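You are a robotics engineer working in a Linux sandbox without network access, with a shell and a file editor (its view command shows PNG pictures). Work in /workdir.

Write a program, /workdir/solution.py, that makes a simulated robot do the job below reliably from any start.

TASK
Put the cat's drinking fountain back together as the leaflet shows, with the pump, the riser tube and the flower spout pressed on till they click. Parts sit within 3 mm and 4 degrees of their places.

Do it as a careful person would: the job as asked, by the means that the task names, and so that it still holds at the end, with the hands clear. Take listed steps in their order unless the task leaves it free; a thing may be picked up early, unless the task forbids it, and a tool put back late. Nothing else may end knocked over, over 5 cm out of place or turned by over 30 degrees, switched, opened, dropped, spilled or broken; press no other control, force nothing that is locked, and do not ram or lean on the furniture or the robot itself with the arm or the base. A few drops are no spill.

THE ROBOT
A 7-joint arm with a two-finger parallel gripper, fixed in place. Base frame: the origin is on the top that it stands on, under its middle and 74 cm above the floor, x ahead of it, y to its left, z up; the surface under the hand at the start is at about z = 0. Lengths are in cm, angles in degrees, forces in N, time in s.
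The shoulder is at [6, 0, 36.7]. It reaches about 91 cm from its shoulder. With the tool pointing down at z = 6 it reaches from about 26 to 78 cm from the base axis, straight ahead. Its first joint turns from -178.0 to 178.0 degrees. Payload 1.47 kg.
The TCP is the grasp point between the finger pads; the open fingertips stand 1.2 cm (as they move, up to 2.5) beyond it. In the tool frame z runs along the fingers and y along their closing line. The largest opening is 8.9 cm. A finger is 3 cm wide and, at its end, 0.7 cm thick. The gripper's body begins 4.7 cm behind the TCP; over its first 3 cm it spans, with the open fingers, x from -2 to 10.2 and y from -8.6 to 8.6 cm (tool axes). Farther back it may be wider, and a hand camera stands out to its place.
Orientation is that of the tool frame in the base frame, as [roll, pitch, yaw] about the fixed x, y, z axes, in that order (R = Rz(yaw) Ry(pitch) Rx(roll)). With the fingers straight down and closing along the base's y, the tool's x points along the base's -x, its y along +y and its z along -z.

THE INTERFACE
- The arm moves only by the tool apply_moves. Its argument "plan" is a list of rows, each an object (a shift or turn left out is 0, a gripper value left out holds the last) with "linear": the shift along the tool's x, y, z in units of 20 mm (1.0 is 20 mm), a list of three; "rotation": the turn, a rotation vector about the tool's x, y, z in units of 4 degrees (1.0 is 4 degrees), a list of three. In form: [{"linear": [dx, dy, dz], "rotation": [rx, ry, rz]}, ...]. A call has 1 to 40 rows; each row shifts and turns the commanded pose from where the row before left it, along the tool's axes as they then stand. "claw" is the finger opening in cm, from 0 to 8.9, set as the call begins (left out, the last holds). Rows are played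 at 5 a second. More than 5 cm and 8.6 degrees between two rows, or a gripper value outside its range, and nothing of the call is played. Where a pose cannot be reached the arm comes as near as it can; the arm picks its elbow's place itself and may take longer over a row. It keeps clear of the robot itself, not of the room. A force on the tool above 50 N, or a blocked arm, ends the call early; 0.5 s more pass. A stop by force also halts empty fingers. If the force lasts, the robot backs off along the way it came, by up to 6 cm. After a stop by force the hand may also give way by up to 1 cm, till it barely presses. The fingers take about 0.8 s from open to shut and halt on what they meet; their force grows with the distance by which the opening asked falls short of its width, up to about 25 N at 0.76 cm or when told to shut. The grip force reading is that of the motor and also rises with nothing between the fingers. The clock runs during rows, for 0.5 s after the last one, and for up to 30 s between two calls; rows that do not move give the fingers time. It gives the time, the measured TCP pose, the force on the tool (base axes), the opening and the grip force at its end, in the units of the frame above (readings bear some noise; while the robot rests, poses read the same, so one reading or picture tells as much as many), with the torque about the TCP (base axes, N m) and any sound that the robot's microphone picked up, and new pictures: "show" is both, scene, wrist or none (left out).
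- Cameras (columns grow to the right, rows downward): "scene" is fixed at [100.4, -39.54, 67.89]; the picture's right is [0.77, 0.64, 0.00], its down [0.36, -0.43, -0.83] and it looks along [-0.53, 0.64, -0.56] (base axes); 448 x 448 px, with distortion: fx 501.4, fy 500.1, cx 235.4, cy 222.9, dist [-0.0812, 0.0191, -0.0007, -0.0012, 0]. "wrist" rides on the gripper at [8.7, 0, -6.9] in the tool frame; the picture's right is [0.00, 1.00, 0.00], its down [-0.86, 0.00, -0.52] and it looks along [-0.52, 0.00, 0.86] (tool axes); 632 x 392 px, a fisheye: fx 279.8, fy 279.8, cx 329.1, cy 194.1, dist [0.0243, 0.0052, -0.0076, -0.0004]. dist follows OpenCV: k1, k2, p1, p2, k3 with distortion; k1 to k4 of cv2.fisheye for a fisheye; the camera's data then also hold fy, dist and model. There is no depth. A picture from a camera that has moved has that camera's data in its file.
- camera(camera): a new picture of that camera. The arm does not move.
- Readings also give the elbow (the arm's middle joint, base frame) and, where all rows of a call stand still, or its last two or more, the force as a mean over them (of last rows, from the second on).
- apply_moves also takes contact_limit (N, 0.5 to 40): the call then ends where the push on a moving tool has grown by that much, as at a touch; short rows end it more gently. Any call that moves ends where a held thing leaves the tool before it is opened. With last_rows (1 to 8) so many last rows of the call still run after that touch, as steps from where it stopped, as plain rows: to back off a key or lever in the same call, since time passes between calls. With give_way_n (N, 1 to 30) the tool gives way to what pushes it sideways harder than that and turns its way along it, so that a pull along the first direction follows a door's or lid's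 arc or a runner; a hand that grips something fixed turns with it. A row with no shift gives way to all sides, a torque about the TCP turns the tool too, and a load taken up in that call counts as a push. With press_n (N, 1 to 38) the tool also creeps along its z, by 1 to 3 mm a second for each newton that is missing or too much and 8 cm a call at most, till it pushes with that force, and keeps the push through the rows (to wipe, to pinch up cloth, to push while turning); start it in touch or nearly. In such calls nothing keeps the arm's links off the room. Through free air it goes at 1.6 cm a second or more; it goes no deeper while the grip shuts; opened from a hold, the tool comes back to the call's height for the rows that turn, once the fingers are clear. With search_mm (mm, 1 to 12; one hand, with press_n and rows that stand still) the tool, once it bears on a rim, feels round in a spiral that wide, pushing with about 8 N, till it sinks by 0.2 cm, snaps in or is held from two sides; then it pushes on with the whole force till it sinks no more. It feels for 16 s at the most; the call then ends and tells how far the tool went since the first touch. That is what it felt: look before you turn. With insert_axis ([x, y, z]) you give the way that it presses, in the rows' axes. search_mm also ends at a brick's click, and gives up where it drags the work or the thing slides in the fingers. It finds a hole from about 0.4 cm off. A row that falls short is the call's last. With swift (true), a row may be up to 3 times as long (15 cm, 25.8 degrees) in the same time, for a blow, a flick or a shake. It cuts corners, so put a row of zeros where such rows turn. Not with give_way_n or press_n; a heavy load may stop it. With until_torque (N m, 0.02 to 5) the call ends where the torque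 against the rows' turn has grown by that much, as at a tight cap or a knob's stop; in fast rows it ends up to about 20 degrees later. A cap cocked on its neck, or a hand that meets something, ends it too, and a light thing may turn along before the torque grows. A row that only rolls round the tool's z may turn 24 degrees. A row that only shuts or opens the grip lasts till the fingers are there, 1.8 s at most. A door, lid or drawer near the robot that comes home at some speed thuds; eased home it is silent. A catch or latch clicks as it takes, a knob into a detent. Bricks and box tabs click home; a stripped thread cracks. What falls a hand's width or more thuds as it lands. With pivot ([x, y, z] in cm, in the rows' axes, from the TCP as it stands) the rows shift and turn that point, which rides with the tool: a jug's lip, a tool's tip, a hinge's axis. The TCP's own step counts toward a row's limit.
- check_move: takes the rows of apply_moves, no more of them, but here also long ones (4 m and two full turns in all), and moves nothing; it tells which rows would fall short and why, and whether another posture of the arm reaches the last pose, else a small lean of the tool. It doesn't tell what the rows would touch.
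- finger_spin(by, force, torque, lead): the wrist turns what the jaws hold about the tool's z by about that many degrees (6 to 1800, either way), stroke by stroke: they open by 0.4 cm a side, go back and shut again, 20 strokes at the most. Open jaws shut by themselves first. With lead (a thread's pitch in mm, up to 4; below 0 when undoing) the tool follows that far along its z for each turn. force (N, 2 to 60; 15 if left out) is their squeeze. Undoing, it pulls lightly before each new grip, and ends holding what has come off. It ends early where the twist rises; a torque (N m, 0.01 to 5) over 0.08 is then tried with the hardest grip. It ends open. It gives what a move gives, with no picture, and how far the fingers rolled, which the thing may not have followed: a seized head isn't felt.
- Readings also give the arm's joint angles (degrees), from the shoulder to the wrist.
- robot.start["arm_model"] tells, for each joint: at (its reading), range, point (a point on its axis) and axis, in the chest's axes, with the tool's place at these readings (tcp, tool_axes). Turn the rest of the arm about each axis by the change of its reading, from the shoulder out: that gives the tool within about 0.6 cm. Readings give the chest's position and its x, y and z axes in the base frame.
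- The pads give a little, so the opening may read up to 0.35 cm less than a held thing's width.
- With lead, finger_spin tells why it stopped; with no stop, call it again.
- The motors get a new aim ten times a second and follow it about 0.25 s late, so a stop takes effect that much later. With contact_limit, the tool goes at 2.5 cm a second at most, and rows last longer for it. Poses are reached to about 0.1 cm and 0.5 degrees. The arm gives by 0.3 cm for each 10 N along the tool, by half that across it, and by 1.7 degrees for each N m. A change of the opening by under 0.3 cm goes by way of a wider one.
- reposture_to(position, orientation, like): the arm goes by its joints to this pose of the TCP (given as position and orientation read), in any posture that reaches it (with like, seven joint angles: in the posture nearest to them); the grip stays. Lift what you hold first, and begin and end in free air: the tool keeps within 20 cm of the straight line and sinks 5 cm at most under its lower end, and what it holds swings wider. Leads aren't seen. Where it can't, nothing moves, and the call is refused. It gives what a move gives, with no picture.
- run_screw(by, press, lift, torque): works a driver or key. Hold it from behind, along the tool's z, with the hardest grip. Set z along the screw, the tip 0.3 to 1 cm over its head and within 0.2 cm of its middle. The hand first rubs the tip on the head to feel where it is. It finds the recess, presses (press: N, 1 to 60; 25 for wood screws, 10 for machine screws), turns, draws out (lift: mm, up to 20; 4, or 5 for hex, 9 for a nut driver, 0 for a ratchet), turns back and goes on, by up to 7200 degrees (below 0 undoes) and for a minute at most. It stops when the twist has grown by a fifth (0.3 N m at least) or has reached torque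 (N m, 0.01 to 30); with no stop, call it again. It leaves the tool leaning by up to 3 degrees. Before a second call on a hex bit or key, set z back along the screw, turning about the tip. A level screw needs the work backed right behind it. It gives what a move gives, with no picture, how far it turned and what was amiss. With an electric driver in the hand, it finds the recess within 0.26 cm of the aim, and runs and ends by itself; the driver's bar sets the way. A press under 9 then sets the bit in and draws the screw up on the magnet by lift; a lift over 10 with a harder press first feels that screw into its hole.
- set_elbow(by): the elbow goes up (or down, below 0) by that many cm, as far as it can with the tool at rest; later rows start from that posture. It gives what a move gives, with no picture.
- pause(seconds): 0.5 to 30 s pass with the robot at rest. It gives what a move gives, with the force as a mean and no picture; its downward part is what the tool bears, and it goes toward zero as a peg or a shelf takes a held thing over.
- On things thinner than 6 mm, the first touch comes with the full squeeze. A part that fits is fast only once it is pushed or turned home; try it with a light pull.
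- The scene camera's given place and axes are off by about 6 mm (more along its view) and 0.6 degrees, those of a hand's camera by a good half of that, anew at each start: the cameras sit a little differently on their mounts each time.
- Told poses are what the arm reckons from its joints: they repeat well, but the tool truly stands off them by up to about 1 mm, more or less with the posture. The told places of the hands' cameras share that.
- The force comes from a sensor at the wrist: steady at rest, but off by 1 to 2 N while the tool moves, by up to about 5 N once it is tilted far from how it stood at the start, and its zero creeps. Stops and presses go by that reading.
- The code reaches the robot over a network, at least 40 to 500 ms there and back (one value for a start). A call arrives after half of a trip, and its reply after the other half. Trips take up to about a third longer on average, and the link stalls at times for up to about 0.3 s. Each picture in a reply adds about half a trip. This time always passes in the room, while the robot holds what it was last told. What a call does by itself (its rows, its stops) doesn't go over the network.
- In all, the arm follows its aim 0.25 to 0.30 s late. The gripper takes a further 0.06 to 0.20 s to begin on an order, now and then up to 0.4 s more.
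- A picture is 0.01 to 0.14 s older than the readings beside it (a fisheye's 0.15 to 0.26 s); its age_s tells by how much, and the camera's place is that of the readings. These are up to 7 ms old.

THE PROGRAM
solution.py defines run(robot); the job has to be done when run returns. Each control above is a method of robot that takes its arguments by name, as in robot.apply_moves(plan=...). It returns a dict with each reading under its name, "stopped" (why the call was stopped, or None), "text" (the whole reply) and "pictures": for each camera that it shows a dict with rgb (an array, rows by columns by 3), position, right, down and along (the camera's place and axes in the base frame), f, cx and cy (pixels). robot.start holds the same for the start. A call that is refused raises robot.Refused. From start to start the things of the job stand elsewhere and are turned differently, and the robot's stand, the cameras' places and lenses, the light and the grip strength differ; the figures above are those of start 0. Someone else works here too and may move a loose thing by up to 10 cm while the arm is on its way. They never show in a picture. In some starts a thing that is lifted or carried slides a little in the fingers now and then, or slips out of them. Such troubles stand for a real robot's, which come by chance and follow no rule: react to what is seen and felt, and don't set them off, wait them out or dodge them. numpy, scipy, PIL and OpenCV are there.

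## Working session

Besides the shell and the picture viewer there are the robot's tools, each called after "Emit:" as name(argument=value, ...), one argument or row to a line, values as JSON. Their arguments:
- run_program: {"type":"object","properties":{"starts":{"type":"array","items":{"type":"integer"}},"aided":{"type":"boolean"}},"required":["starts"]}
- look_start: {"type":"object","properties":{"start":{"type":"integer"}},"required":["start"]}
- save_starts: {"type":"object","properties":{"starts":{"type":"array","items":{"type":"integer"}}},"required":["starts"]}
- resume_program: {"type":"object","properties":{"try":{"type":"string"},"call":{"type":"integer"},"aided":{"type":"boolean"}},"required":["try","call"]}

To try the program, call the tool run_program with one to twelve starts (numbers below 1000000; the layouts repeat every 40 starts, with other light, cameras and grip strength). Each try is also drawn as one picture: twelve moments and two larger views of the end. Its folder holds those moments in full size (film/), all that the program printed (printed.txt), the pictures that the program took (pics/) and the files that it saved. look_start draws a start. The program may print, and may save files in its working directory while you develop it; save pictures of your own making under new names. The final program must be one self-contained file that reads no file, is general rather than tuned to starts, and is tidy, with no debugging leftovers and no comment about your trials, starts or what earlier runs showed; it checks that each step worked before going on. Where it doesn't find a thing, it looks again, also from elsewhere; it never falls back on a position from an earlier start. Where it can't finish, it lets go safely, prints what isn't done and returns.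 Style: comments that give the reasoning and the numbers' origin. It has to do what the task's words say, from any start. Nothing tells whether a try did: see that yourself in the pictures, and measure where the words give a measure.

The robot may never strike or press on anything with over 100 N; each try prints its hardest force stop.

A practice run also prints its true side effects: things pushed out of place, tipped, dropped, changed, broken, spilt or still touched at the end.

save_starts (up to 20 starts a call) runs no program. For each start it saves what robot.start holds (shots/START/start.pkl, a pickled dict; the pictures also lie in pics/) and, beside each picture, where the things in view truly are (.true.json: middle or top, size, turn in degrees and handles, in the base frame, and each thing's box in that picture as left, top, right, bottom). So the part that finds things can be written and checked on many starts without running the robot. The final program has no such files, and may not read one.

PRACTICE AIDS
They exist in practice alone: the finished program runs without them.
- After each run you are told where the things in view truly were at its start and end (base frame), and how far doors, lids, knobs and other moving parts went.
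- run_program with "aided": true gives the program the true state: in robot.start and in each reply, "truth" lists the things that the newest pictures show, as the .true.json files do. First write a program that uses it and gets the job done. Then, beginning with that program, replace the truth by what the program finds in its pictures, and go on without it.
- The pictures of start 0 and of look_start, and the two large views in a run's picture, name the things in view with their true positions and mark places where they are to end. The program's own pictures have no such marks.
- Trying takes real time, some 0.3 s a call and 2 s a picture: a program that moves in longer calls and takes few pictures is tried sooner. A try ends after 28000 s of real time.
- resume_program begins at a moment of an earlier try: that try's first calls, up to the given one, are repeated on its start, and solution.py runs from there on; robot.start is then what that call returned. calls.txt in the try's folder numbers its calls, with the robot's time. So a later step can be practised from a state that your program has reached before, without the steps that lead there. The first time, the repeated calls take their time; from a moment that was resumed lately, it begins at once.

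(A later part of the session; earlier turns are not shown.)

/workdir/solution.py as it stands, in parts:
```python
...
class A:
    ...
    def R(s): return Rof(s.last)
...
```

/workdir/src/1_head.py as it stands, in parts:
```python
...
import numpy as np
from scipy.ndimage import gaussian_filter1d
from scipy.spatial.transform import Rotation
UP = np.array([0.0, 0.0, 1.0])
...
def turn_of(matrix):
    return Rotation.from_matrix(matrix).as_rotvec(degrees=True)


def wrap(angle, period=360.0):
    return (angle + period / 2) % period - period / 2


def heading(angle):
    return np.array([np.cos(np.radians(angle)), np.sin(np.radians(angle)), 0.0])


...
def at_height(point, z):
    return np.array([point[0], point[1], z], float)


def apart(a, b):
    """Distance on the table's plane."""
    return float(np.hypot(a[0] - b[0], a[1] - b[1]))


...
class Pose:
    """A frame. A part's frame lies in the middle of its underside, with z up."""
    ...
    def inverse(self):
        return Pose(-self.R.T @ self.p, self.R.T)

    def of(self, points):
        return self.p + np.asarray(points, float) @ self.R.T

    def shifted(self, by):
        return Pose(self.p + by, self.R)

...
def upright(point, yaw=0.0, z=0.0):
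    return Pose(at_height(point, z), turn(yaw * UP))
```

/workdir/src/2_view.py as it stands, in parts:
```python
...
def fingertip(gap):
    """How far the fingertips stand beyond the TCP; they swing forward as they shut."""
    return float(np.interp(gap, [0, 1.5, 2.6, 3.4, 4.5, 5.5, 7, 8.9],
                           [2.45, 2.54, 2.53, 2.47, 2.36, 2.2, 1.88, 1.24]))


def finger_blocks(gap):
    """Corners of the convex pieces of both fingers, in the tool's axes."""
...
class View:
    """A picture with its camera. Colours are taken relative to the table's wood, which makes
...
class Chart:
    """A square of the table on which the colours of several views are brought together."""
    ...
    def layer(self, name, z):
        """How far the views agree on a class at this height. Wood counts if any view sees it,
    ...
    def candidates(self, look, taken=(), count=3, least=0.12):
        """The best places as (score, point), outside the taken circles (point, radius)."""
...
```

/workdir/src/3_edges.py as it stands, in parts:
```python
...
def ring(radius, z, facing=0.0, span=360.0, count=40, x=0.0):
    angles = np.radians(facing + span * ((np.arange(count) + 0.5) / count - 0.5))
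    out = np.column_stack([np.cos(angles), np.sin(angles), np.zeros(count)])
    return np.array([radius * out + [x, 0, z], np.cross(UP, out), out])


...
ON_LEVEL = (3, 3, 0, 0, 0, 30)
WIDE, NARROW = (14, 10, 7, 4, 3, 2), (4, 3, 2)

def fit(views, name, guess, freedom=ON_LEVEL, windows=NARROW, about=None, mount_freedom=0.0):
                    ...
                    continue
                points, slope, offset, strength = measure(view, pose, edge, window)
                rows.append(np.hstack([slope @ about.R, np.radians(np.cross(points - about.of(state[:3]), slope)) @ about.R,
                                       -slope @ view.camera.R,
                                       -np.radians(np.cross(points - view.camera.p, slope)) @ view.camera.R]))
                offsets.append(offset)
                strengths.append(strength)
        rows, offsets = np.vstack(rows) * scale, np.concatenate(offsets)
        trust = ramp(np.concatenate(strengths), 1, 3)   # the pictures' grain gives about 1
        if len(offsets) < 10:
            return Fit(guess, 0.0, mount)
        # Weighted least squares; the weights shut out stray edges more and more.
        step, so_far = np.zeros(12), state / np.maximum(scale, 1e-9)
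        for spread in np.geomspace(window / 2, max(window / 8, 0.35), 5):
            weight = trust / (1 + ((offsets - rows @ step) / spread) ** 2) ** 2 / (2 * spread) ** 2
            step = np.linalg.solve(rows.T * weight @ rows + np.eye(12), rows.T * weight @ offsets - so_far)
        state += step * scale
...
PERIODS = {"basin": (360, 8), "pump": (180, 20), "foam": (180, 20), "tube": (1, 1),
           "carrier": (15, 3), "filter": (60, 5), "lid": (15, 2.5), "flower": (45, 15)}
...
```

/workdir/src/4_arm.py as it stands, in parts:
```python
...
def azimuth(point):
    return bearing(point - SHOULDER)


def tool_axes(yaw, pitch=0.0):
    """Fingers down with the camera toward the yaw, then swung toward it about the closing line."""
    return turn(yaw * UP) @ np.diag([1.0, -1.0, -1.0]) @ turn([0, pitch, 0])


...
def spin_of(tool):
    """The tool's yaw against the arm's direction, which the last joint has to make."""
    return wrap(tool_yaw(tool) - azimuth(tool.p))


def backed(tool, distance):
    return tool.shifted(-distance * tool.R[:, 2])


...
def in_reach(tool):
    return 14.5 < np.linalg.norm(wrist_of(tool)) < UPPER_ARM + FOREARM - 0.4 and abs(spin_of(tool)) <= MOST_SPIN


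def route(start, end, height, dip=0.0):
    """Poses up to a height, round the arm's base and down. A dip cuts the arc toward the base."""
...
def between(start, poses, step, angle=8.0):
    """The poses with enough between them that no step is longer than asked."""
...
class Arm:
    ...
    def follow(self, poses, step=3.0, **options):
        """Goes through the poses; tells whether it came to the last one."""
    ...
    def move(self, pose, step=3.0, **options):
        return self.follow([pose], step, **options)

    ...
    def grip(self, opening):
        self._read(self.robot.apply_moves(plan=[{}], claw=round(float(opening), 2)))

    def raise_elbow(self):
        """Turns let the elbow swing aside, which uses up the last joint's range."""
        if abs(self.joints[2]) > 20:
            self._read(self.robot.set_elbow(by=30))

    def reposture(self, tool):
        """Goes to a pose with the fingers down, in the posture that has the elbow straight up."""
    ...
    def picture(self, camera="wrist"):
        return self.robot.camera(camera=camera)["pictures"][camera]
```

```bash
cd /workdir && cat > src/5_table.py <<'EOF'


# ---------------------------------------------------------------- the parts, and room for the hand

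class Part(NamedTuple):
    radius: float
    height: float
    width: float = 0.0     # between the fingers
    tip: float = 0.0       # how high on it the fingertips stand, clear of any disc below
    seat: tuple = ()       # its place in the basin's frame
    entry: float = 0.0     # how far above its seat it first meets what guides it
    clicks: bool = False


# In the leaflet's order.
PARTS = {"pump": Part(2.7, 3.9, 3.4, 1.3, (0, 0, 0.6), 0.8, clicks=True),
         "foam": Part(2.0, 2.8, 3.4, 1.4, (3.29, 0, 0.6), 3.0),
         "tube": Part(1.1, 7.0, 1.56, 3.5, (0, 0, 3.6), 0.9, clicks=True),
         "carrier": Part(7.8, 2.1, 2.8, 0.8, (0, 0, 4.0), 6.6),
         "filter": Part(7.0, 2.3, 3.9, 1.25, (0, 0, 4.3), 6.3),
         "lid": Part(8.6, 2.7, 2.75, 1.75, (0, 0, 6.7), 3.9),
         "flower": Part(2.3, 2.7, 4.5, 0.8, (0, 0, 9.8), 0.8, clicks=True)}
SHAPES = {"basin": Part(8.5, 7.2), **PARTS}
# The plate of the robot's own stand, which overhangs the table: its lowest and highest corner.
STAND = np.array([[-13.5, -12.3, 7.0], [14.2, 21.7, 10.2]])


def box_points(x, y, z, step=2.0):
    """Points on the faces of a box with these ranges."""
    ticks = [np.linspace(low, high, int(np.ceil((high - low) / step)) + 1) for low, high in (x, y, z)]
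    points = np.array(list(product(*ticks)))
    return points[((points == points.min(0)) | (points == points.max(0))).any(1)]


# Behind the fingers: the palm, the camera on its bracket, a box on the other side, and the wrist.
HAND = np.vstack([box_points((-2.5, 2.5), (-5.5, 5.5), (-9, -4.7)), box_points((2.5, 11.2), (-4, 4), (-10, -4.7)),
                  box_points((-5.4, -2.5), (-4, 4), (-12, -7), 3)]
                 + [ring(4.8, z, count=12)[0] for z in range(-26, -9, 3)])


def hand_points(gap):
    fingers = [np.vstack([block, (block + np.roll(block, 4, 0)) / 2, (block + np.roll(block, 1, 0)) / 2])
               for block in finger_blocks(gap)]
    return np.vstack([HAND] + fingers)


def part_points(name):
    part = SHAPES[name]
    return np.vstack([ring(radius, z, count=int(3 * radius) + 5)[0]
                      for radius in np.arange(part.radius, 0, -2) for z in (0, part.height)])


def distance_outside(beyond):
    """The signed distance to a shape, from how far a point lies beyond it along each axis."""
    return np.linalg.norm(np.maximum(beyond, 0), axis=-1) + np.minimum(beyond.max(-1), 0)


class Table:
    """Where the things stand and where bare wood was seen. Whatever is neither (the leaflet,
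    a plant, the wall) is taken to be tall."""
    REACH = 110

    def __init__(self):
        self.things = {}
        self.bare = np.zeros((2 * self.REACH + 1,) * 2, bool)
        self.xy = np.moveaxis(np.indices(self.bare.shape), 0, -1) - self.REACH
        self.bare |= ((self.xy >= STAND[0, :2]) & (self.xy <= STAND[1, :2])).all(-1)
        self.room = np.zeros(self.bare.shape)

    def note(self, views):
        self.bare |= Chart(views, (0, 0), self.REACH, 1.0).layer("wood", 0)[0] > 0.5
        for name, pose in self.things.items():
            self.bare |= np.linalg.norm(self.xy - pose.p[:2], axis=-1) < SHAPES[name].radius + 1
        # Thin strips are shadows and ground hidden behind the parts.
        tall = binary_opening(~self.bare, np.ones((5, 5)), border_value=1)
        self.room = distance_transform_edt(~tall) - distance_transform_edt(tall)

    def room_at(self, points):
        cells = np.clip(np.round(points[..., :2]).astype(int) + self.REACH, 0, 2 * self.REACH)
        return self.room[cells[..., 0], cells[..., 1]]

    def clearance(self, points, but=()):
        """The least distance from the points to anything but the table's top."""
        points = points.reshape(-1, 3)
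        # The leaflet leans back by 0.5 cm for each cm of height, and the plant ends at 34 cm.
        gaps = [np.maximum(self.room_at(points) + 0.35 * points[:, 2], points[:, 2] - 34),
                distance_outside(np.maximum(STAND[0] - points, points - STAND[1]))]
        for name, pose in self.things.items():
            if name not in but:
                local, shape = pose.inverse().of(points), SHAPES[name]
                gaps.append(distance_outside(np.column_stack([
                    np.hypot(local[:, 0], local[:, 1]) - shape.radius,
                    np.maximum(local[:, 2] - shape.height, -local[:, 2])])))
        return float(np.min(gaps))

    def way(self, start, end, body, but=()):
        """The lowest route on which the body keeps 2 cm from everything, or as much as its ends do."""
        wanted = min(2.0, self.clearance(start.of(body), but), self.clearance(end.of(body), but)) - 0.2
        chord = (1 - np.cos(np.radians(azimuth(end.p) - azimuth(start.p)) / 2)) * apart(end.p, SHOULDER)
        tried = []
        for height, dip in product(max(start.p[2], end.p[2]) + np.array([0, 3, 6, 10, 15, 22]), (chord, 0, chord + 12)):
            poses = route(start, end, height, dip)
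            tried.append((self.clearance(np.array([pose.of(body) for pose in between(start, poses, 3)]), but), poses))
            if tried[-1][0] >= wanted:
                break
        return max(tried, key=lambda entry: round(entry[0], 1))[1]

    def grasps(self, name, pose):
        """Ways to grip an upright part, the best first, as (cost, tool's pose in the part's frame).
        A leaning hand reaches farther out and in, but cannot go into the basin."""
        part = PARTS[name]
        body, found = hand_points(part.width + OPEN_BY), []
        for yaw, pitch in product(range(0, 360, 180 if name in ("pump", "foam") else 15),
                                  (0, -10, 10, -20, 20, -30, 30, 40, 47)):
            axes = tool_axes(yaw, pitch)
            # The middle of the fingertips, or for a leaning hand nearly their lower corner, is on the axis.
            bite = np.array([-1.2 * np.clip(pitch / 35, -1, 1), 0, fingertip(part.width)])
            lowest = (1.5 - abs(bite[0])) * abs(np.sin(np.radians(pitch)))
            grasp = Pose((part.tip + lowest) * UP - axes @ bite, axes)
            tool = pose @ grasp
            if not (in_reach(tool) and in_reach(backed(tool, LOOK_FROM))):
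                continue
            points = np.array([backed(tool, back).of(body) for back in (0, 2, 4, 6, LOOK_FROM)])
            gap = min(self.clearance(points, but=[name]), tool.of(HAND)[:, 2].min() - part.height / 2)
            if gap > 0.3:
                crowding = 3 * max(2.5 - gap, 0) + 0.5 * max(5 - self.room_at(points).min(), 0)
                found.append((crowding + 8 * (pitch != 0) + abs(pitch) / 10 + abs(spin_of(tool)) / 100, grasp))
        return sorted(found, key=lambda entry: entry[0])

    def free_spots(self, name, near):
        """Places in easy reach with room all round for the part and the fingers, the nearest first."""
        spots = np.array([at_height(SHOULDER + radius * heading(angle), 0)
                          for radius in range(28, 66, 3) for angle in np.arange(-120, 120, 170 / radius)])
        room = self.room_at(spots) - 2
        for other, pose in self.things.items():
            if other != name:
                room = np.minimum(room, np.linalg.norm((spots - pose.p)[:, :2], axis=1) - SHAPES[other].radius)
        cramped = np.maximum(max(PARTS[name].radius + 2, 7) - room, 0)
        order = np.argsort(np.linalg.norm((spots - near)[:, :2], axis=1) + 12 * cramped)
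        return [spots[k] for k in order if room[k] > PARTS[name].radius + 0.7]
EOF
cat > src/6_job.py <<'EOF'


# ---------------------------------------------------------------- the job

class Stuck(Exception):
    """The job cannot go on."""


class Retry(Exception):
    """A step did not work out; the part has to be found and taken anew."""


class Job:
    def __init__(self, robot):
        self.arm = Arm(robot)
        self.scene = View(robot.start["pictures"]["scene"])
        self.table = Table()
        self.things = self.table.things
        self.mount, self.wood = np.zeros(6), None
        self.done = []
        self.held, self.in_hand = None, None   # the part's name, and its pose in the tool's frame

    # ---- looking

    def look(self):
        view = View(self.arm.picture(), self.arm.gap, self.mount, self.wood)
        self.wood = view.wood if self.wood is None else self.wood
        return view

    def look_round(self, point, height, spins=(-135, -45, 45, 135)):
        """Pictures all round a point; the camera looks inward past the fingers."""
        views = []
        for spin in spins[::1 if spin_of(self.arm.aim) < 0 else -1]:
            self.travel(Pose(at_height(point, height), tool_axes(azimuth(point) + spin)))
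            views.append(self.look())
        return views

    def spot(self, name, views, middle, reach):
        """The fit of a thing that stands on the table within reach of a point, or None."""
        taken = [(pose.p, SHAPES[other].radius) for other, pose in self.things.items() if other != name]
        chart = Chart(views, middle, reach, 0.4 if reach > 20 else 0.25)
        for _, point in chart.candidates(LOOKS[name], taken + [(SHOULDER, 12)], count=4):
            if apart(point, SHOULDER) < 95:
                found = locate(views, name, point)
                if found.support > GOOD_FIT:
                    return found
        return None

    def survey(self):
        """Finds the basin, learns how the camera sits on its mount, and finds the parts."""
        places = Chart([self.scene], (35, 0), 75, 0.5).candidates(LOOKS["basin"], [(SHOULDER, 15)], least=0.02)
        point = places[0][1]
        self.arm.move(Pose(at_height(self.arm.aim.p, 37), self.arm.aim.R))
        self.arm.reposture(Pose(at_height(point, 36), tool_axes(azimuth(point) - 135)))
        high = self.look_round(point, 36)
        point = Chart(high, point, 14, 0.4).candidates(LOOKS["basin"], least=0.02)[0][1]
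        centred = (3, 3, 0, 0, 0, 0)
        found = fit(high, "basin", upright(point), centred, (20, 14, 10, 7, 5, 5), mount_freedom=0.4)
        self.things["basin"], self.mount = found.pose, found.mount
        self.table.note(high)
        low = self.look_round(found.pose.p, 15)
        found = fit(high + low, "basin", found.pose, centred, (10, 7, 5, 5), mount_freedom=0.4)
        found = fit(high + low, "basin", locate(low, "basin", found.pose.p).pose, windows=(3, 2, 2, 2), mount_freedom=0.4)
        self.things["basin"], self.mount = found.pose, found.mount
        for name in sorted(PARTS, key=lambda name: -PARTS[name].radius):
            part = self.spot(name, high, found.pose.p, 70)
            if part:
                self.things[name] = part.pose
        self.table.note(high + low)

    def refind(self, name, view):
        """Brings a part's pose up to date from a near picture; tells how far it was off."""
        before = self.things[name]
        found = fit([view], name, before, windows=(7, 4, 3, 2))
        if found.support < SURE_FIT:
            found = self.spot(name, [view], before.p, 14)
        if not found:
            del self.things[name]
            raise Retry(f"the {name} is no longer where it was")
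        self.things[name] = found.pose
        return apart(found.pose.p, before.p)

    # ---- moving

    def travel(self, tool, but=()):
        body = hand_points(self.arm.gap)
        if self.held:
            body = np.vstack([body, self.in_hand.of(part_points(self.held))])
        if not self.arm.follow(self.table.way(self.arm.aim, tool, body, but) + [tool]):
            raise Retry(f"the arm stopped on its way: {self.arm.stopped}")
        self.arm.raise_elbow()

    def creep(self, tool, step=0.5, limit=5):
        return self.arm.move(tool, step, contact_limit=limit)

    # ---- taking and setting down

    def choose_grasp(self, name):
        pose = self.things[name]
        for _, grasp in self.table.grasps(name, pose)[:12]:
            tool = pose @ grasp
            if self.arm.can(route(self.arm.aim, backed(tool, LOOK_FROM), 20) + [tool]):
                return grasp
        raise Stuck(f"the hand finds no way to the {name}")

    def take(self, name):
        part, arm = PARTS[name], self.arm
        grasp = self.choose_grasp(name)
        if name == "foam":
            # The fingers are wider than the foam; they must not overhang on the pump's side.
            grasp = grasp.shifted([0.65, 0, 0])
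        arm.grip(part.width + OPEN_BY)
        self.travel(backed(self.things[name] @ grasp, LOOK_FROM))
        for back in (LOOK_FROM, part.height - part.tip + 1.5, 0):
            before = self.things[name]
            tool = backed(before @ grasp, back)
            if back < LOOK_FROM and not self.creep(tool):
                raise Retry(f"the hand met something on its way to the {name}")
            view = self.look()
            if self.refind(name, view) > (1.5 if back else 0.4):
                raise Retry(f"the {name} was moved")
        arm.grip(part.width - 0.4 if name == "foam" else 0)
        if abs(arm.gap - part.width) > 0.4:
            raise Retry(f"the fingers shut to {arm.gap} cm, which is not the {name}'s width")
        found = fit([self.look()], name, self.things[name], windows=(7, 4, 3, 2))
        self.held, self.in_hand = name, arm.pose.inverse() @ found.pose
        del self.things[name]
        arm.move(backed(arm.aim, 3), 1)

    def check_hold(self, view):
        """Brings the held part's pose in the hand up to date."""
        arm = self.arm
        found = fit([view], self.held, arm.pose @ self.in_hand, (0.3, 0.1, 0.05, 0.3, 1, 1), about=arm.pose)
        self.in_hand = arm.pose.inverse() @ found.pose

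    def release(self):
        name = self.held
        self.things[name] = self.arm.pose @ self.in_hand
        self.arm.grip(PARTS[name].width + 0.9)
        self.held = None

    def set_aside(self):
        """Stands the held part on a free spot, from where it can be taken straight from above."""
        name, arm = self.held, self.arm
        now = arm.aim @ self.in_hand
        for spot in self.table.free_spots(name, now.p)[:60]:
            pose = upright(spot, now.yaw + azimuth(spot) - azimuth(now.p))
            tool = pose @ self.in_hand.inverse()
            points = np.array([backed(tool, back).of(hand_points(arm.gap + 1)) for back in (0, 4, LOOK_FROM)])
            if in_reach(tool) and self.table.clearance(points) > 1:
                grasps = self.table.grasps(name, pose)
                if grasps and grasps[0][0] < 6:
                    break
        else:
            raise Stuck(f"there is no free spot for the {name}")
        self.travel(tool.shifted(2 * UP))
        self.creep(tool.shifted(-0.5 * UP), 0.15, 3)
        self.release()
        self.things[name] = pose
        arm.move(backed(arm.aim, 5), 1.5)

    # ---- putting in

    def seat_of(self, name, yaw=0.0):
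        return self.things["basin"] @ upright(PARTS[name].seat, yaw, PARTS[name].seat[2])

    def check_basin(self, view):
        found = fit([view], "basin", self.things["basin"], (3, 3, 0, 0, 0, 1))
        if found.support > 0.3:
            self.things["basin"] = found.pose

    def put_in(self):
        name, arm = self.held, self.arm
        part = PARTS[name]
        yaws = [0] if name == "foam" else np.arange(0, 360, PERIODS[name][0])
        yaw = min(yaws, key=lambda yaw: abs(spin_of(self.seat_of(name, yaw) @ self.in_hand.inverse())))

        def home():
            return self.seat_of(name, yaw) @ self.in_hand.inverse()

        above = home().shifted((max(part.entry, 7.2 - part.seat[2]) + 2) * UP)
        self.travel(above.shifted(-5 * above.R[:, 0] * (part.radius > 5)))
        view = self.look()
        if "lid" not in self.done:
            self.check_basin(view)
        self.check_hold(view)
        self.travel(above)
        if not self.creep(home().shifted((part.entry + 0.5) * UP)):
            raise Retry(f"the {name} met something above its place")
        self.check_hold(self.look())
        clicks = arm.clicks
        for _ in range(2):
            error = at_height(home().p - arm.pose.p, 0)
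            if np.linalg.norm(error) > 0.04:
                arm.move(Pose(arm.aim.p + error - 0.1 * UP, home().R), 0.3)
        self.creep(Pose(at_height(arm.aim.p, home().p[2] - 0.6), arm.aim.R), 0.15, 4)
        short = arm.pose.p[2] - home().p[2]
        print(name, "short %.2f" % short, "clicks", arm.clicks - clicks)
        self.release()
        self.things[name] = self.seat_of(name, yaw)
        arm.move(backed(arm.aim, max(17 - arm.aim.p[2], 5)), 1.5)
        self.look()

    def install(self, name):
        for _ in range(5):
            try:
                if name not in self.things:
                    found = self.spot(name, self.look_round(self.things["basin"].p, 36), self.things["basin"].p, 70)
                    if not found:
                        raise Stuck(f"the {name} was not found")
                    self.things[name] = found.pose
                self.take(name)
                self.check_hold(self.look())
                if abs(self.in_hand.R[2, 2]) < np.cos(np.radians(5)):
                    self.set_aside()
                    continue
                self.put_in()
                self.done.append(name)
                return
            except Retry as trouble:
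                print(trouble)
                if self.held:
                    raise Stuck("held")
                self.arm.grip(max(self.arm.gap, PARTS[name].width + 0.9))
                self.arm.move(backed(self.arm.aim, 6), 1.5)
        raise Stuck(f"the {name} could not be put in")


def run(robot):
    job = Job(robot)
    try:
        job.survey()
        for name in PARTS:
            job.install(name)
    except Stuck as trouble:
        print("Not done:", trouble)
EOF
python3 - <<'EOF'
p='/workdir/src/1_head.py'; s=open(p).read()
s=s.replace("from scipy.ndimage import gaussian_filter1d","from scipy.ndimage import binary_opening, distance_transform_edt, gaussian_filter1d"); open(p,'w').write(s)
p='/workdir/src/5_table.py'; s=open(p).read()
s=s.replace("# The plate of the robot's","OPEN_BY = 2.0      # how much wider than a part the fingers come down\nLOOK_FROM = 9.0    # from how far back the hand first looks at a part that it is to take\n# The plate of the robot's"); open(p,'w').write(s)
p='/workdir/src/3_edges.py'; s=open(p).read()
s=s.replace("WIDE, NARROW =","GOOD_FIT, SURE_FIT = 0.6, 0.8\nWIDE, NARROW ="); open(p,'w').write(s)
EOF
cat > dev/tail.py <<'EOF'


# ======== DEV TAIL
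import pickle as _pk, traceback as _tb, builtins as _bi, time as _time
_NM={'basin':'basin','pump':'pump','block':'foam','tube':'tube','carrier':'carrier','filter':'filter','lid':'lid','spout':'flower','leaflet':'leaflet','fern':'fern'}
_L=open('log.txt','w',buffering=1); _S={'truth':{},'pic':0,'call':0,'job':None}
np.set_printoptions(precision=2,suppress=True,linewidth=250)
def _log(*a): _bi.print(*a,file=_L)
def print(*a): _log('PRINT',*a); _bi.print(*a)
class _Robot:
    def __init__(s,r): s.r=r; s.start=r.start; s.Refused=r.Refused
    def __getattr__(s,n):
        f=getattr(s.r,n)
        def g(**k):
            r=f(**k); _S['call']+=1
            if n=='camera':
                _S['pic']+=1; j=_S['job']
                if 'truth' in r: _S['truth']={_NM.get(t['name'].split()[-1],t['name']):t for t in r['truth']}
                _pk.dump(dict(r,gap=j.arm.gap,mount=j.mount,wood=j.wood,tool=(j.arm.pose.p,j.arm.pose.R),things={a:(b.p,b.R) for a,b in j.things.items()},held=j.held,in_hand=j.held and (j.in_hand.p,j.in_hand.R)),open('p%03d.pkl'%_S['pic'],'wb'))
                _log('  #%d pic %d'%(_S['call'],_S['pic']),k['camera'])
            elif n=='check_move':
                if r['would fall short']: _log('  #%d check'%_S['call'],r['text'][:260].replace('\n',' | '))
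            else:
                ex=[x[:110] for x in r['text'].split('\n') if x.split(':')[0] not in('t','position','orientation','contact_force','torque','finger_gap','grasp_force','joint angles','elbow','chest position','chest axes',"joints allow a turn about the tool's z of",'mean force','truth')]
                _log('  #%d'%_S['call'],n[:5],len(k.get('plan',[])),{a:b for a,b in k.items() if a not in('plan','like','position','orientation')} or '','t',r['t'],r['position'],'F',r['contact_force'],'T',r['torque'],'gap',r['finger_gap'],'J',[round(r['joint angles'][i]) for i in (2,6)],*ex)
            return r
        return g
_fit=fit; _depth=[0]
def _cmp(name,pose):
    t=_S['truth'].get(name)
    if not t: return ''
    c=pose.of([0,0,SHAPES[name].height/2])
    return 'err %s yaw %.1f tilt %.1f/%s'%(c-t['centre'],wrap(pose.yaw-t['yaw'],PERIODS[name][0]),pose.tilt,t['tilt'])
def fit(views,name,guess,*a,**k):
    f=_fit(views,name,guess,*a,**k)
    if not _depth[0]: _log('    fit',name,len(views),'sup %.2f'%f.support,'at',f.pose.p,'moved',f.pose.p-guess.p,turn_of(f.pose.R@guess.R.T),_cmp(name,f.pose))
    return f
_locate=locate
def locate(views,name,point,*a,**k):
    _depth[0]+=1; f=_locate(views,name,point,*a,**k); _depth[0]-=1
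    if not _depth[0]: _log('    locate',name,'sup %.2f'%f.support,'at',f.pose.p,'from',point,_cmp(name,f.pose))
    return f
def _wrap(n):
    f=getattr(Job,n)
    def g(s,*a,**k):
        _log('>',n,*[x for x in a if isinstance(x,str)]); r=f(s,*a,**k)
        if n=='choose_grasp': t=s.things[a[0]]@r; _log('    grasp spin %.0f pitch %.0f r %.1f'%(spin_of(t),180-t.tilt,apart(t.p,SHOULDER)))
        return r
    setattr(Job,n,g)
for _n in list(vars(Job)):
    if callable(getattr(Job,_n)) and _n[0]!='_' and _n not in('look','travel','creep','seat_of','refind','check_hold','check_basin','home'): _wrap(_n)
_init=Job.__init__
def _i(s,r): _init(s,r); _S['job']=s
Job.__init__=_i
_run=run
def run(robot):
    t0=_time.time()
    try: _run(_Robot(robot))
    except Exception: _log(_tb.format_exc()); _bi.print(_tb.format_exc()[-400:])
    _log('END calls',_S['call'],'pics',_S['pic'],'real',round(_time.time()-t0))
EOF
cat > build.sh <<'EOF'
#!/bin/sh
cd /workdir; cat src/*.py > solution.py; [ "$1" = final ] || cat dev/tail.py >> solution.py; python3 -m py_compile solution.py && wc -l solution.py; rm -rf __pycache__
EOF
chmod +x build.sh; ./build.sh
```

```text
1038 solution.py
```

Emit:
run_program(
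  starts=[10],
  aided=true,
)

```text
start 10: the program ran to its end; ended at 7 s after 2 calls; force stops 0; side effects: none; picture: runs/009_start10/film.png
truly, at the start (base frame, cm): fountain basin middle [47.1, 8.5, 3.6], turned -40.0 degrees; foam block middle [61.9, 13.4, 1.4], turned 131.0 degrees; filter carrier middle [66.6, 27.3, 1.0], turned -127.0 degrees; carbon filter middle [19.9, -21.8, 1.2], turned -161.0 degrees; steel drinking lid middle [42.4, -14.8, 1.4], turned -135.0 degrees; cordless pump middle [47.2, 35.9, 2.0], turned -88.0 degrees; riser tube middle [38.1, 20.9, 3.5], turned -21.0 degrees; flower spout middle [57.9, -2.3, 1.4], turned -147.0 degrees
truly, at the end (base frame, cm): fountain basin middle [47.1, 8.5, 3.6], turned -40.0 degrees; foam block middle [61.9, 13.4, 1.4], turned 131.0 degrees; filter carrier middle [66.6, 27.3, 1.0], turned -127.0 degrees; carbon filter middle [19.9, -21.8, 1.2], turned -161.0 degrees; steel drinking lid middle [42.4, -14.8, 1.4], turned -135.0 degrees; cordless pump middle [47.2, 35.9, 2.0], turned -88.0 degrees; riser tube middle [38.1, 20.9, 3.5], turned -21.0 degrees; flower spout middle [57.9, -2.3, 1.4], turned -147.0 degrees
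epdims, initial=initial, where=where)
    return ufunc.reduce(obj, axis, dtype, out, **passkwargs)
           ~~~~~~~~~~~~^^^^^^^^^^^^^^^^^^^^^^^^^^^^^^^^^^^^^
ValueError: zero-size array to reduction operation minimum which has no identity
```

```bash
cd /workdir && wc -l src/* && sed -i 's/for pose in between(start, poses, 3)\]/for pose in [start] + between(start, poses, 3)]/' src/5_table.py && ./build.sh && head -5 runs/009_start10/log.txt
```

```text
   87 src/1_head.py
  187 src/2_view.py
  174 src/3_edges.py
  152 src/4_arm.py
  142 src/5_table.py
  236 src/6_job.py
  978 total
1038 solution.py
> survey
  #1 apply 2  t 1.1 [30.82, 31.63, 36.96] F [-0.3, 0.1, 0.1] T [-0.01, -0.06, -0.01] gap 8.87 J [6, -130]
  #2 repos 0  t 7.1 [48.68, 8.56, 35.99] F [0.0, 0.0, -0.2] T [0.02, 0.0, 0.0] gap 8.87 J [5, 134]
> look_round
Traceback (most recent call last):
```

Emit:
run_program(
  starts=[10],
  aided=true,
)

```text
start 10: the program ran to its end; ended at 37 s after 22 calls; force stops 0; side effects: none; picture: runs/010_start10/film.png
truly, at the start (base frame, cm): fountain basin middle [47.1, 8.5, 3.6], turned -40.0 degrees; foam block middle [61.9, 13.4, 1.4], turned 131.0 degrees; filter carrier middle [66.6, 27.3, 1.0], turned -127.0 degrees; carbon filter middle [19.9, -21.8, 1.2], turned -161.0 degrees; steel drinking lid middle [42.4, -14.8, 1.4], turned -135.0 degrees; cordless pump middle [47.2, 35.9, 2.0], turned -88.0 degrees; riser tube middle [38.1, 20.9, 3.5], turned -21.0 degrees; flower spout middle [57.9, -2.3, 1.4], turned -147.0 degrees
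truly, at the end (base frame, cm): fountain basin middle [47.1, 8.5, 3.6], turned -40.0 degrees; foam block middle [61.9, 13.4, 1.4], turned 131.0 degrees; filter carrier middle [66.6, 27.3, 1.0], turned -127.0 degrees; carbon filter middle [19.9, -21.8, 1.2], turned -161.0 degrees; steel drinking lid middle [42.4, -14.8, 1.4], turned -135.0 degrees; cordless pump middle [47.2, 35.9, 2.0], turned -88.0 degrees; riser tube middle [38.1, 20.9, 3.5], turned -21.0 degrees; flower spout middle [57.9, -2.3, 1.4], turned -147.0 degrees; leaflet middle [78.4, -13.3, 13.3], turned -135.0 degrees
^^^^^^^^^^^
  File "solution.py", line 572, in can
    return not self.robot.check_move(plan=rows_of(self.aim, poses))["would fall short"]
               ~~~~~~~~~~~~~~~~~~~~~^^^^^^^^^^^^^^^^^^^^^^^^^^^^^^^
  File "solution.py", line 1000, in g
    if r['would fall short']: _log('  #%d check'%_S['call'],r['text'][:260].replace('\n',' | '))
       ~^^^^^^^^^^^^^^^^^^^^
KeyError: 'would fall short'
```

```bash
cd /workdir && cut -c1-230 runs/010_start10/log.txt | head -70; grep -rh -i "reach\|short" runs/00[24]*/printed.txt | head -5 | cut -c1-500
```

```text
> survey
  #1 apply 2  t 1.1 [30.82, 31.63, 36.96] F [-0.3, 0.1, 0.1] T [-0.01, -0.06, -0.01] gap 8.87 J [6, -130]
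  #2 repos 0  t 7.1 [48.68, 8.56, 35.99] F [0.0, 0.0, -0.2] T [0.02, 0.0, 0.0] gap 8.87 J [5, 134]
> look_round
  #3 apply 1  t 8.0 [48.69, 8.58, 36.0] F [-0.1, -0.1, -0.1] T [0.04, -0.02, 0.0] gap 8.87 J [5, 134]
  #4 pic 1 wrist
  #5 apply 12  t 11.2 [48.71, 8.55, 36.02] F [0.1, 0.2, 0.0] T [-0.02, 0.01, 0.0] gap 8.87 J [1, 44]
  #6 pic 2 wrist
  #7 apply 12  t 14.4 [48.69, 8.6, 35.97] F [-0.1, 0.2, -0.1] T [-0.01, -0.02, 0.0] gap 8.87 J [-3, -44]
  #8 pic 3 wrist
  #9 apply 12  t 17.6 [48.73, 8.54, 36.01] F [-0.3, 0.2, 0.0] T [-0.02, -0.06, 0.0] gap 8.87 J [-14, -134]
  #10 pic 4 wrist
    fit basin 4 sup 1.00 at [47.12  8.48  0.  ] moved [ 0.02 -0.12  0.  ] [0. 0. 0.] err [ 0.02 -0.02  0.  ] yaw 40.0 tilt 0.0/0
> look_round
  #11 apply 8  t 20.2 [47.16, 8.43, 14.97] F [0.0, 0.4, 0.2] T [-0.04, -0.01, 0.01] gap 8.87 J [-13, -138]
  #12 pic 5 wrist
  #13 apply 12  t 23.6 [47.15, 8.49, 14.99] F [0.1, 0.1, 0.3] T [-0.02, 0.01, 0.01] gap 8.87 J [-20, -49]
  #14 set_e 0 {'by': 30} t 24.5 [47.13, 8.48, 14.99] F [0.1, 0.1, 0.3] T [-0.03, 0.0, 0.0] gap 8.87 J [-20, -50] out of reach, approached as far as the arm can: row 1
  #15 pic 6 wrist
  #16 apply 13  t 27.9 [47.12, 8.49, 14.96] F [0.2, 0.2, -0.1] T [-0.01, 0.01, -0.01] gap 8.87 J [-33, 37]
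  #17 set_e 0 {'by': 30} t 28.9 [47.14, 8.48, 14.97] F [0.0, 0.1, -0.2] T [0.0, 0.0, -0.01] gap 8.87 J [-33, 37] out of reach, approached as far as the arm can: row 1
  #18 pic 7 wrist
  #19 apply 12  t 32.1 [47.13, 8.43, 15.01] F [-0.1, 0.3, 0.1] T [-0.03, -0.01, 0.01] gap 8.87 J [-50, 120]
  #20 set_e 0 {'by': 30} t 33.5 [47.13, 8.47, 15.02] F [0.3, 0.3, 0.2] T [-0.04, 0.03, 0.0] gap 8.87 J [-22, 130] out of reach, approached as far as the arm can: row 1
  #21 pic 8 wrist
    fit basin 8 sup 0.99 at [47.12  8.46  0.  ] moved [ 0.   -0.01  0.  ] [0. 0. 0.] err [ 0.02 -0.04  0.  ] yaw 40.0 tilt 0.0/0
    locate basin sup 0.99 at [47.12  8.46  0.  ] from [47.12  8.46  0.  ] err [ 0.02 -0.04 -0.  ] yaw 0.1 tilt 0.0/0
    fit basin 8 sup 0.99 at [47.12  8.46  0.  ] moved [0. 0. 0.] [0.   0.   0.27] err [ 0.02 -0.04  0.  ] yaw 0.3 tilt 0.0/0
> spot lid
    locate lid sup 1.00 at [ 42.5  -14.79   0.  ] from [ 42.52 -14.74   0.  ] err [ 0.1   0.01 -0.05] yaw 0.1 tilt 0.0/0
> spot carrier
    locate carrier sup 0.84 at [66.47 27.34  0.  ] from [66.85 27.79  0.  ] err [-0.13  0.04  0.05] yaw -0.2 tilt 0.0/0
> spot filter
    locate filter sup 0.96 at [ 20.02 -21.81   0.  ] from [ 20.15 -21.64   0.  ] err [ 0.12 -0.01 -0.05] yaw 0.4 tilt 0.0/0
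> spot pump
    locate pump sup 0.90 at [47.15 35.84  0.  ] from [47.3  35.97  0.  ] err [-0.05 -0.06 -0.05] yaw 0.6 tilt 0.0/0
> spot flower
    locate flower sup 1.00 at [57.95 -2.3   0.  ] from [57.92 -2.34  0.  ] err [ 0.05  0.   -0.05] yaw 0.3 tilt 0.0/0
> spot foam
    locate foam sup 0.92 at [61.91 13.42  0.  ] from [61.82 13.26  0.  ] err [0.01 0.02 0.  ] yaw 0.7 tilt 0.0/0
> spot tube
    locate tube sup 0.94 at [38.14 20.76  0.  ] from [38.18 20.73  0.  ] err [ 0.04 -0.14 -0.  ] yaw 0.0 tilt 0.0/0
> install pump
> take pump
> choose_grasp pump
Traceback (most recent call last):
  File "solution.py", line 1036, in run
    try: _run(_Robot(robot))
         ~~~~^^^^^^^^^^^^^^^
  File "solution.py", line 976, in run
    job.install(name)
    ~~~~~~~~~~~^^^^^^
  File "solution.py", line 1024, in g
    _log('>',n,*[x for x in a if isinstance(x,str)]); r=f(s,*a,**k)
                                                        ~^^^^^^^^^^
  File "solution.py", line 954, in install
    self.take(name)
    ~~~~~~~~~^^^^^^
  File "solution.py", line 1024, in g
    _log('>',n,*[x for x in a if isinstance(x,str)]); r=f(s,*a,**k)
                                                        ~^^^^^^^^^^
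  File "solution.py", line 850, in take
    grasp = self.choose_grasp(name)
  File "solution.py", line 1024, in g
    _log('>',n,*[x for x in a if isinstance(x,str)]); r=f(s,*a,**k)
                                                        ~^^^^^^^^^^
  File "solution.py", line 844, in choose_grasp
    if self.arm.can(route(self.arm.aim, backed(tool, LOOK_FROM), 20) + [tool]):
       ~~~~~~~~~~~~^^^^^^^^^^^^^^^^^^^^^^^^^^^^^^^^^^^^^^^^^^^^^^^^^^^^^^^^^^^
  File "solution.py", line 572, in can
```

```bash
cd /workdir && sed -i 's/return not self.robot.check_move(plan=rows_of(self.aim, poses))\["would fall short"\]/return "would fall short" not in self.robot.check_move(plan=rows_of(self.aim, poses))/; s/abs(self.joints\[2\]) > 20/abs(self.joints[2]) > 40/' src/4_arm.py && sed -i "s/if r\['would fall short'\]: _log/_log/" dev/tail.py && ./build.sh
```

```text
1038 solution.py
```

Emit:
run_program(
  starts=[10],
  aided=true,
)

```text
start 10: the program ran to its end; ended at 259 s after 180 calls; force stops 0; side effects: none; picture: runs/011_start10/film.png
truly, at the start (base frame, cm): fountain basin middle [47.1, 8.5, 3.6], turned -40.0 degrees; foam block middle [61.9, 13.4, 1.4], turned 131.0 degrees; filter carrier middle [66.6, 27.3, 1.0], turned -127.0 degrees; carbon filter middle [19.9, -21.8, 1.2], turned -161.0 degrees; steel drinking lid middle [42.4, -14.8, 1.4], turned -135.0 degrees; cordless pump middle [47.2, 35.9, 2.0], turned -88.0 degrees; riser tube middle [38.1, 20.9, 3.5], turned -21.0 degrees; flower spout middle [57.9, -2.3, 1.4], turned -147.0 degrees
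truly, at the end (base frame, cm): fountain basin middle [47.1, 8.5, 3.6], turned -40.0 degrees; steel drinking lid middle [47.2, 8.5, 8.1], turned -115.0 degrees; flower spout middle [47.1, 8.5, 11.2], turned -87.0 degrees; leaflet middle [78.4, -13.3, 13.3], turned -135.0 degrees
pump short 0.01 clicks 1
foam short 0.55 clicks 0
tube short 0.02 clicks 1
carrier short 0.19 clicks 0
filter short 0.18 clicks 0
lid short -0.00 clicks 0
flower short 0.01 clicks 1
```

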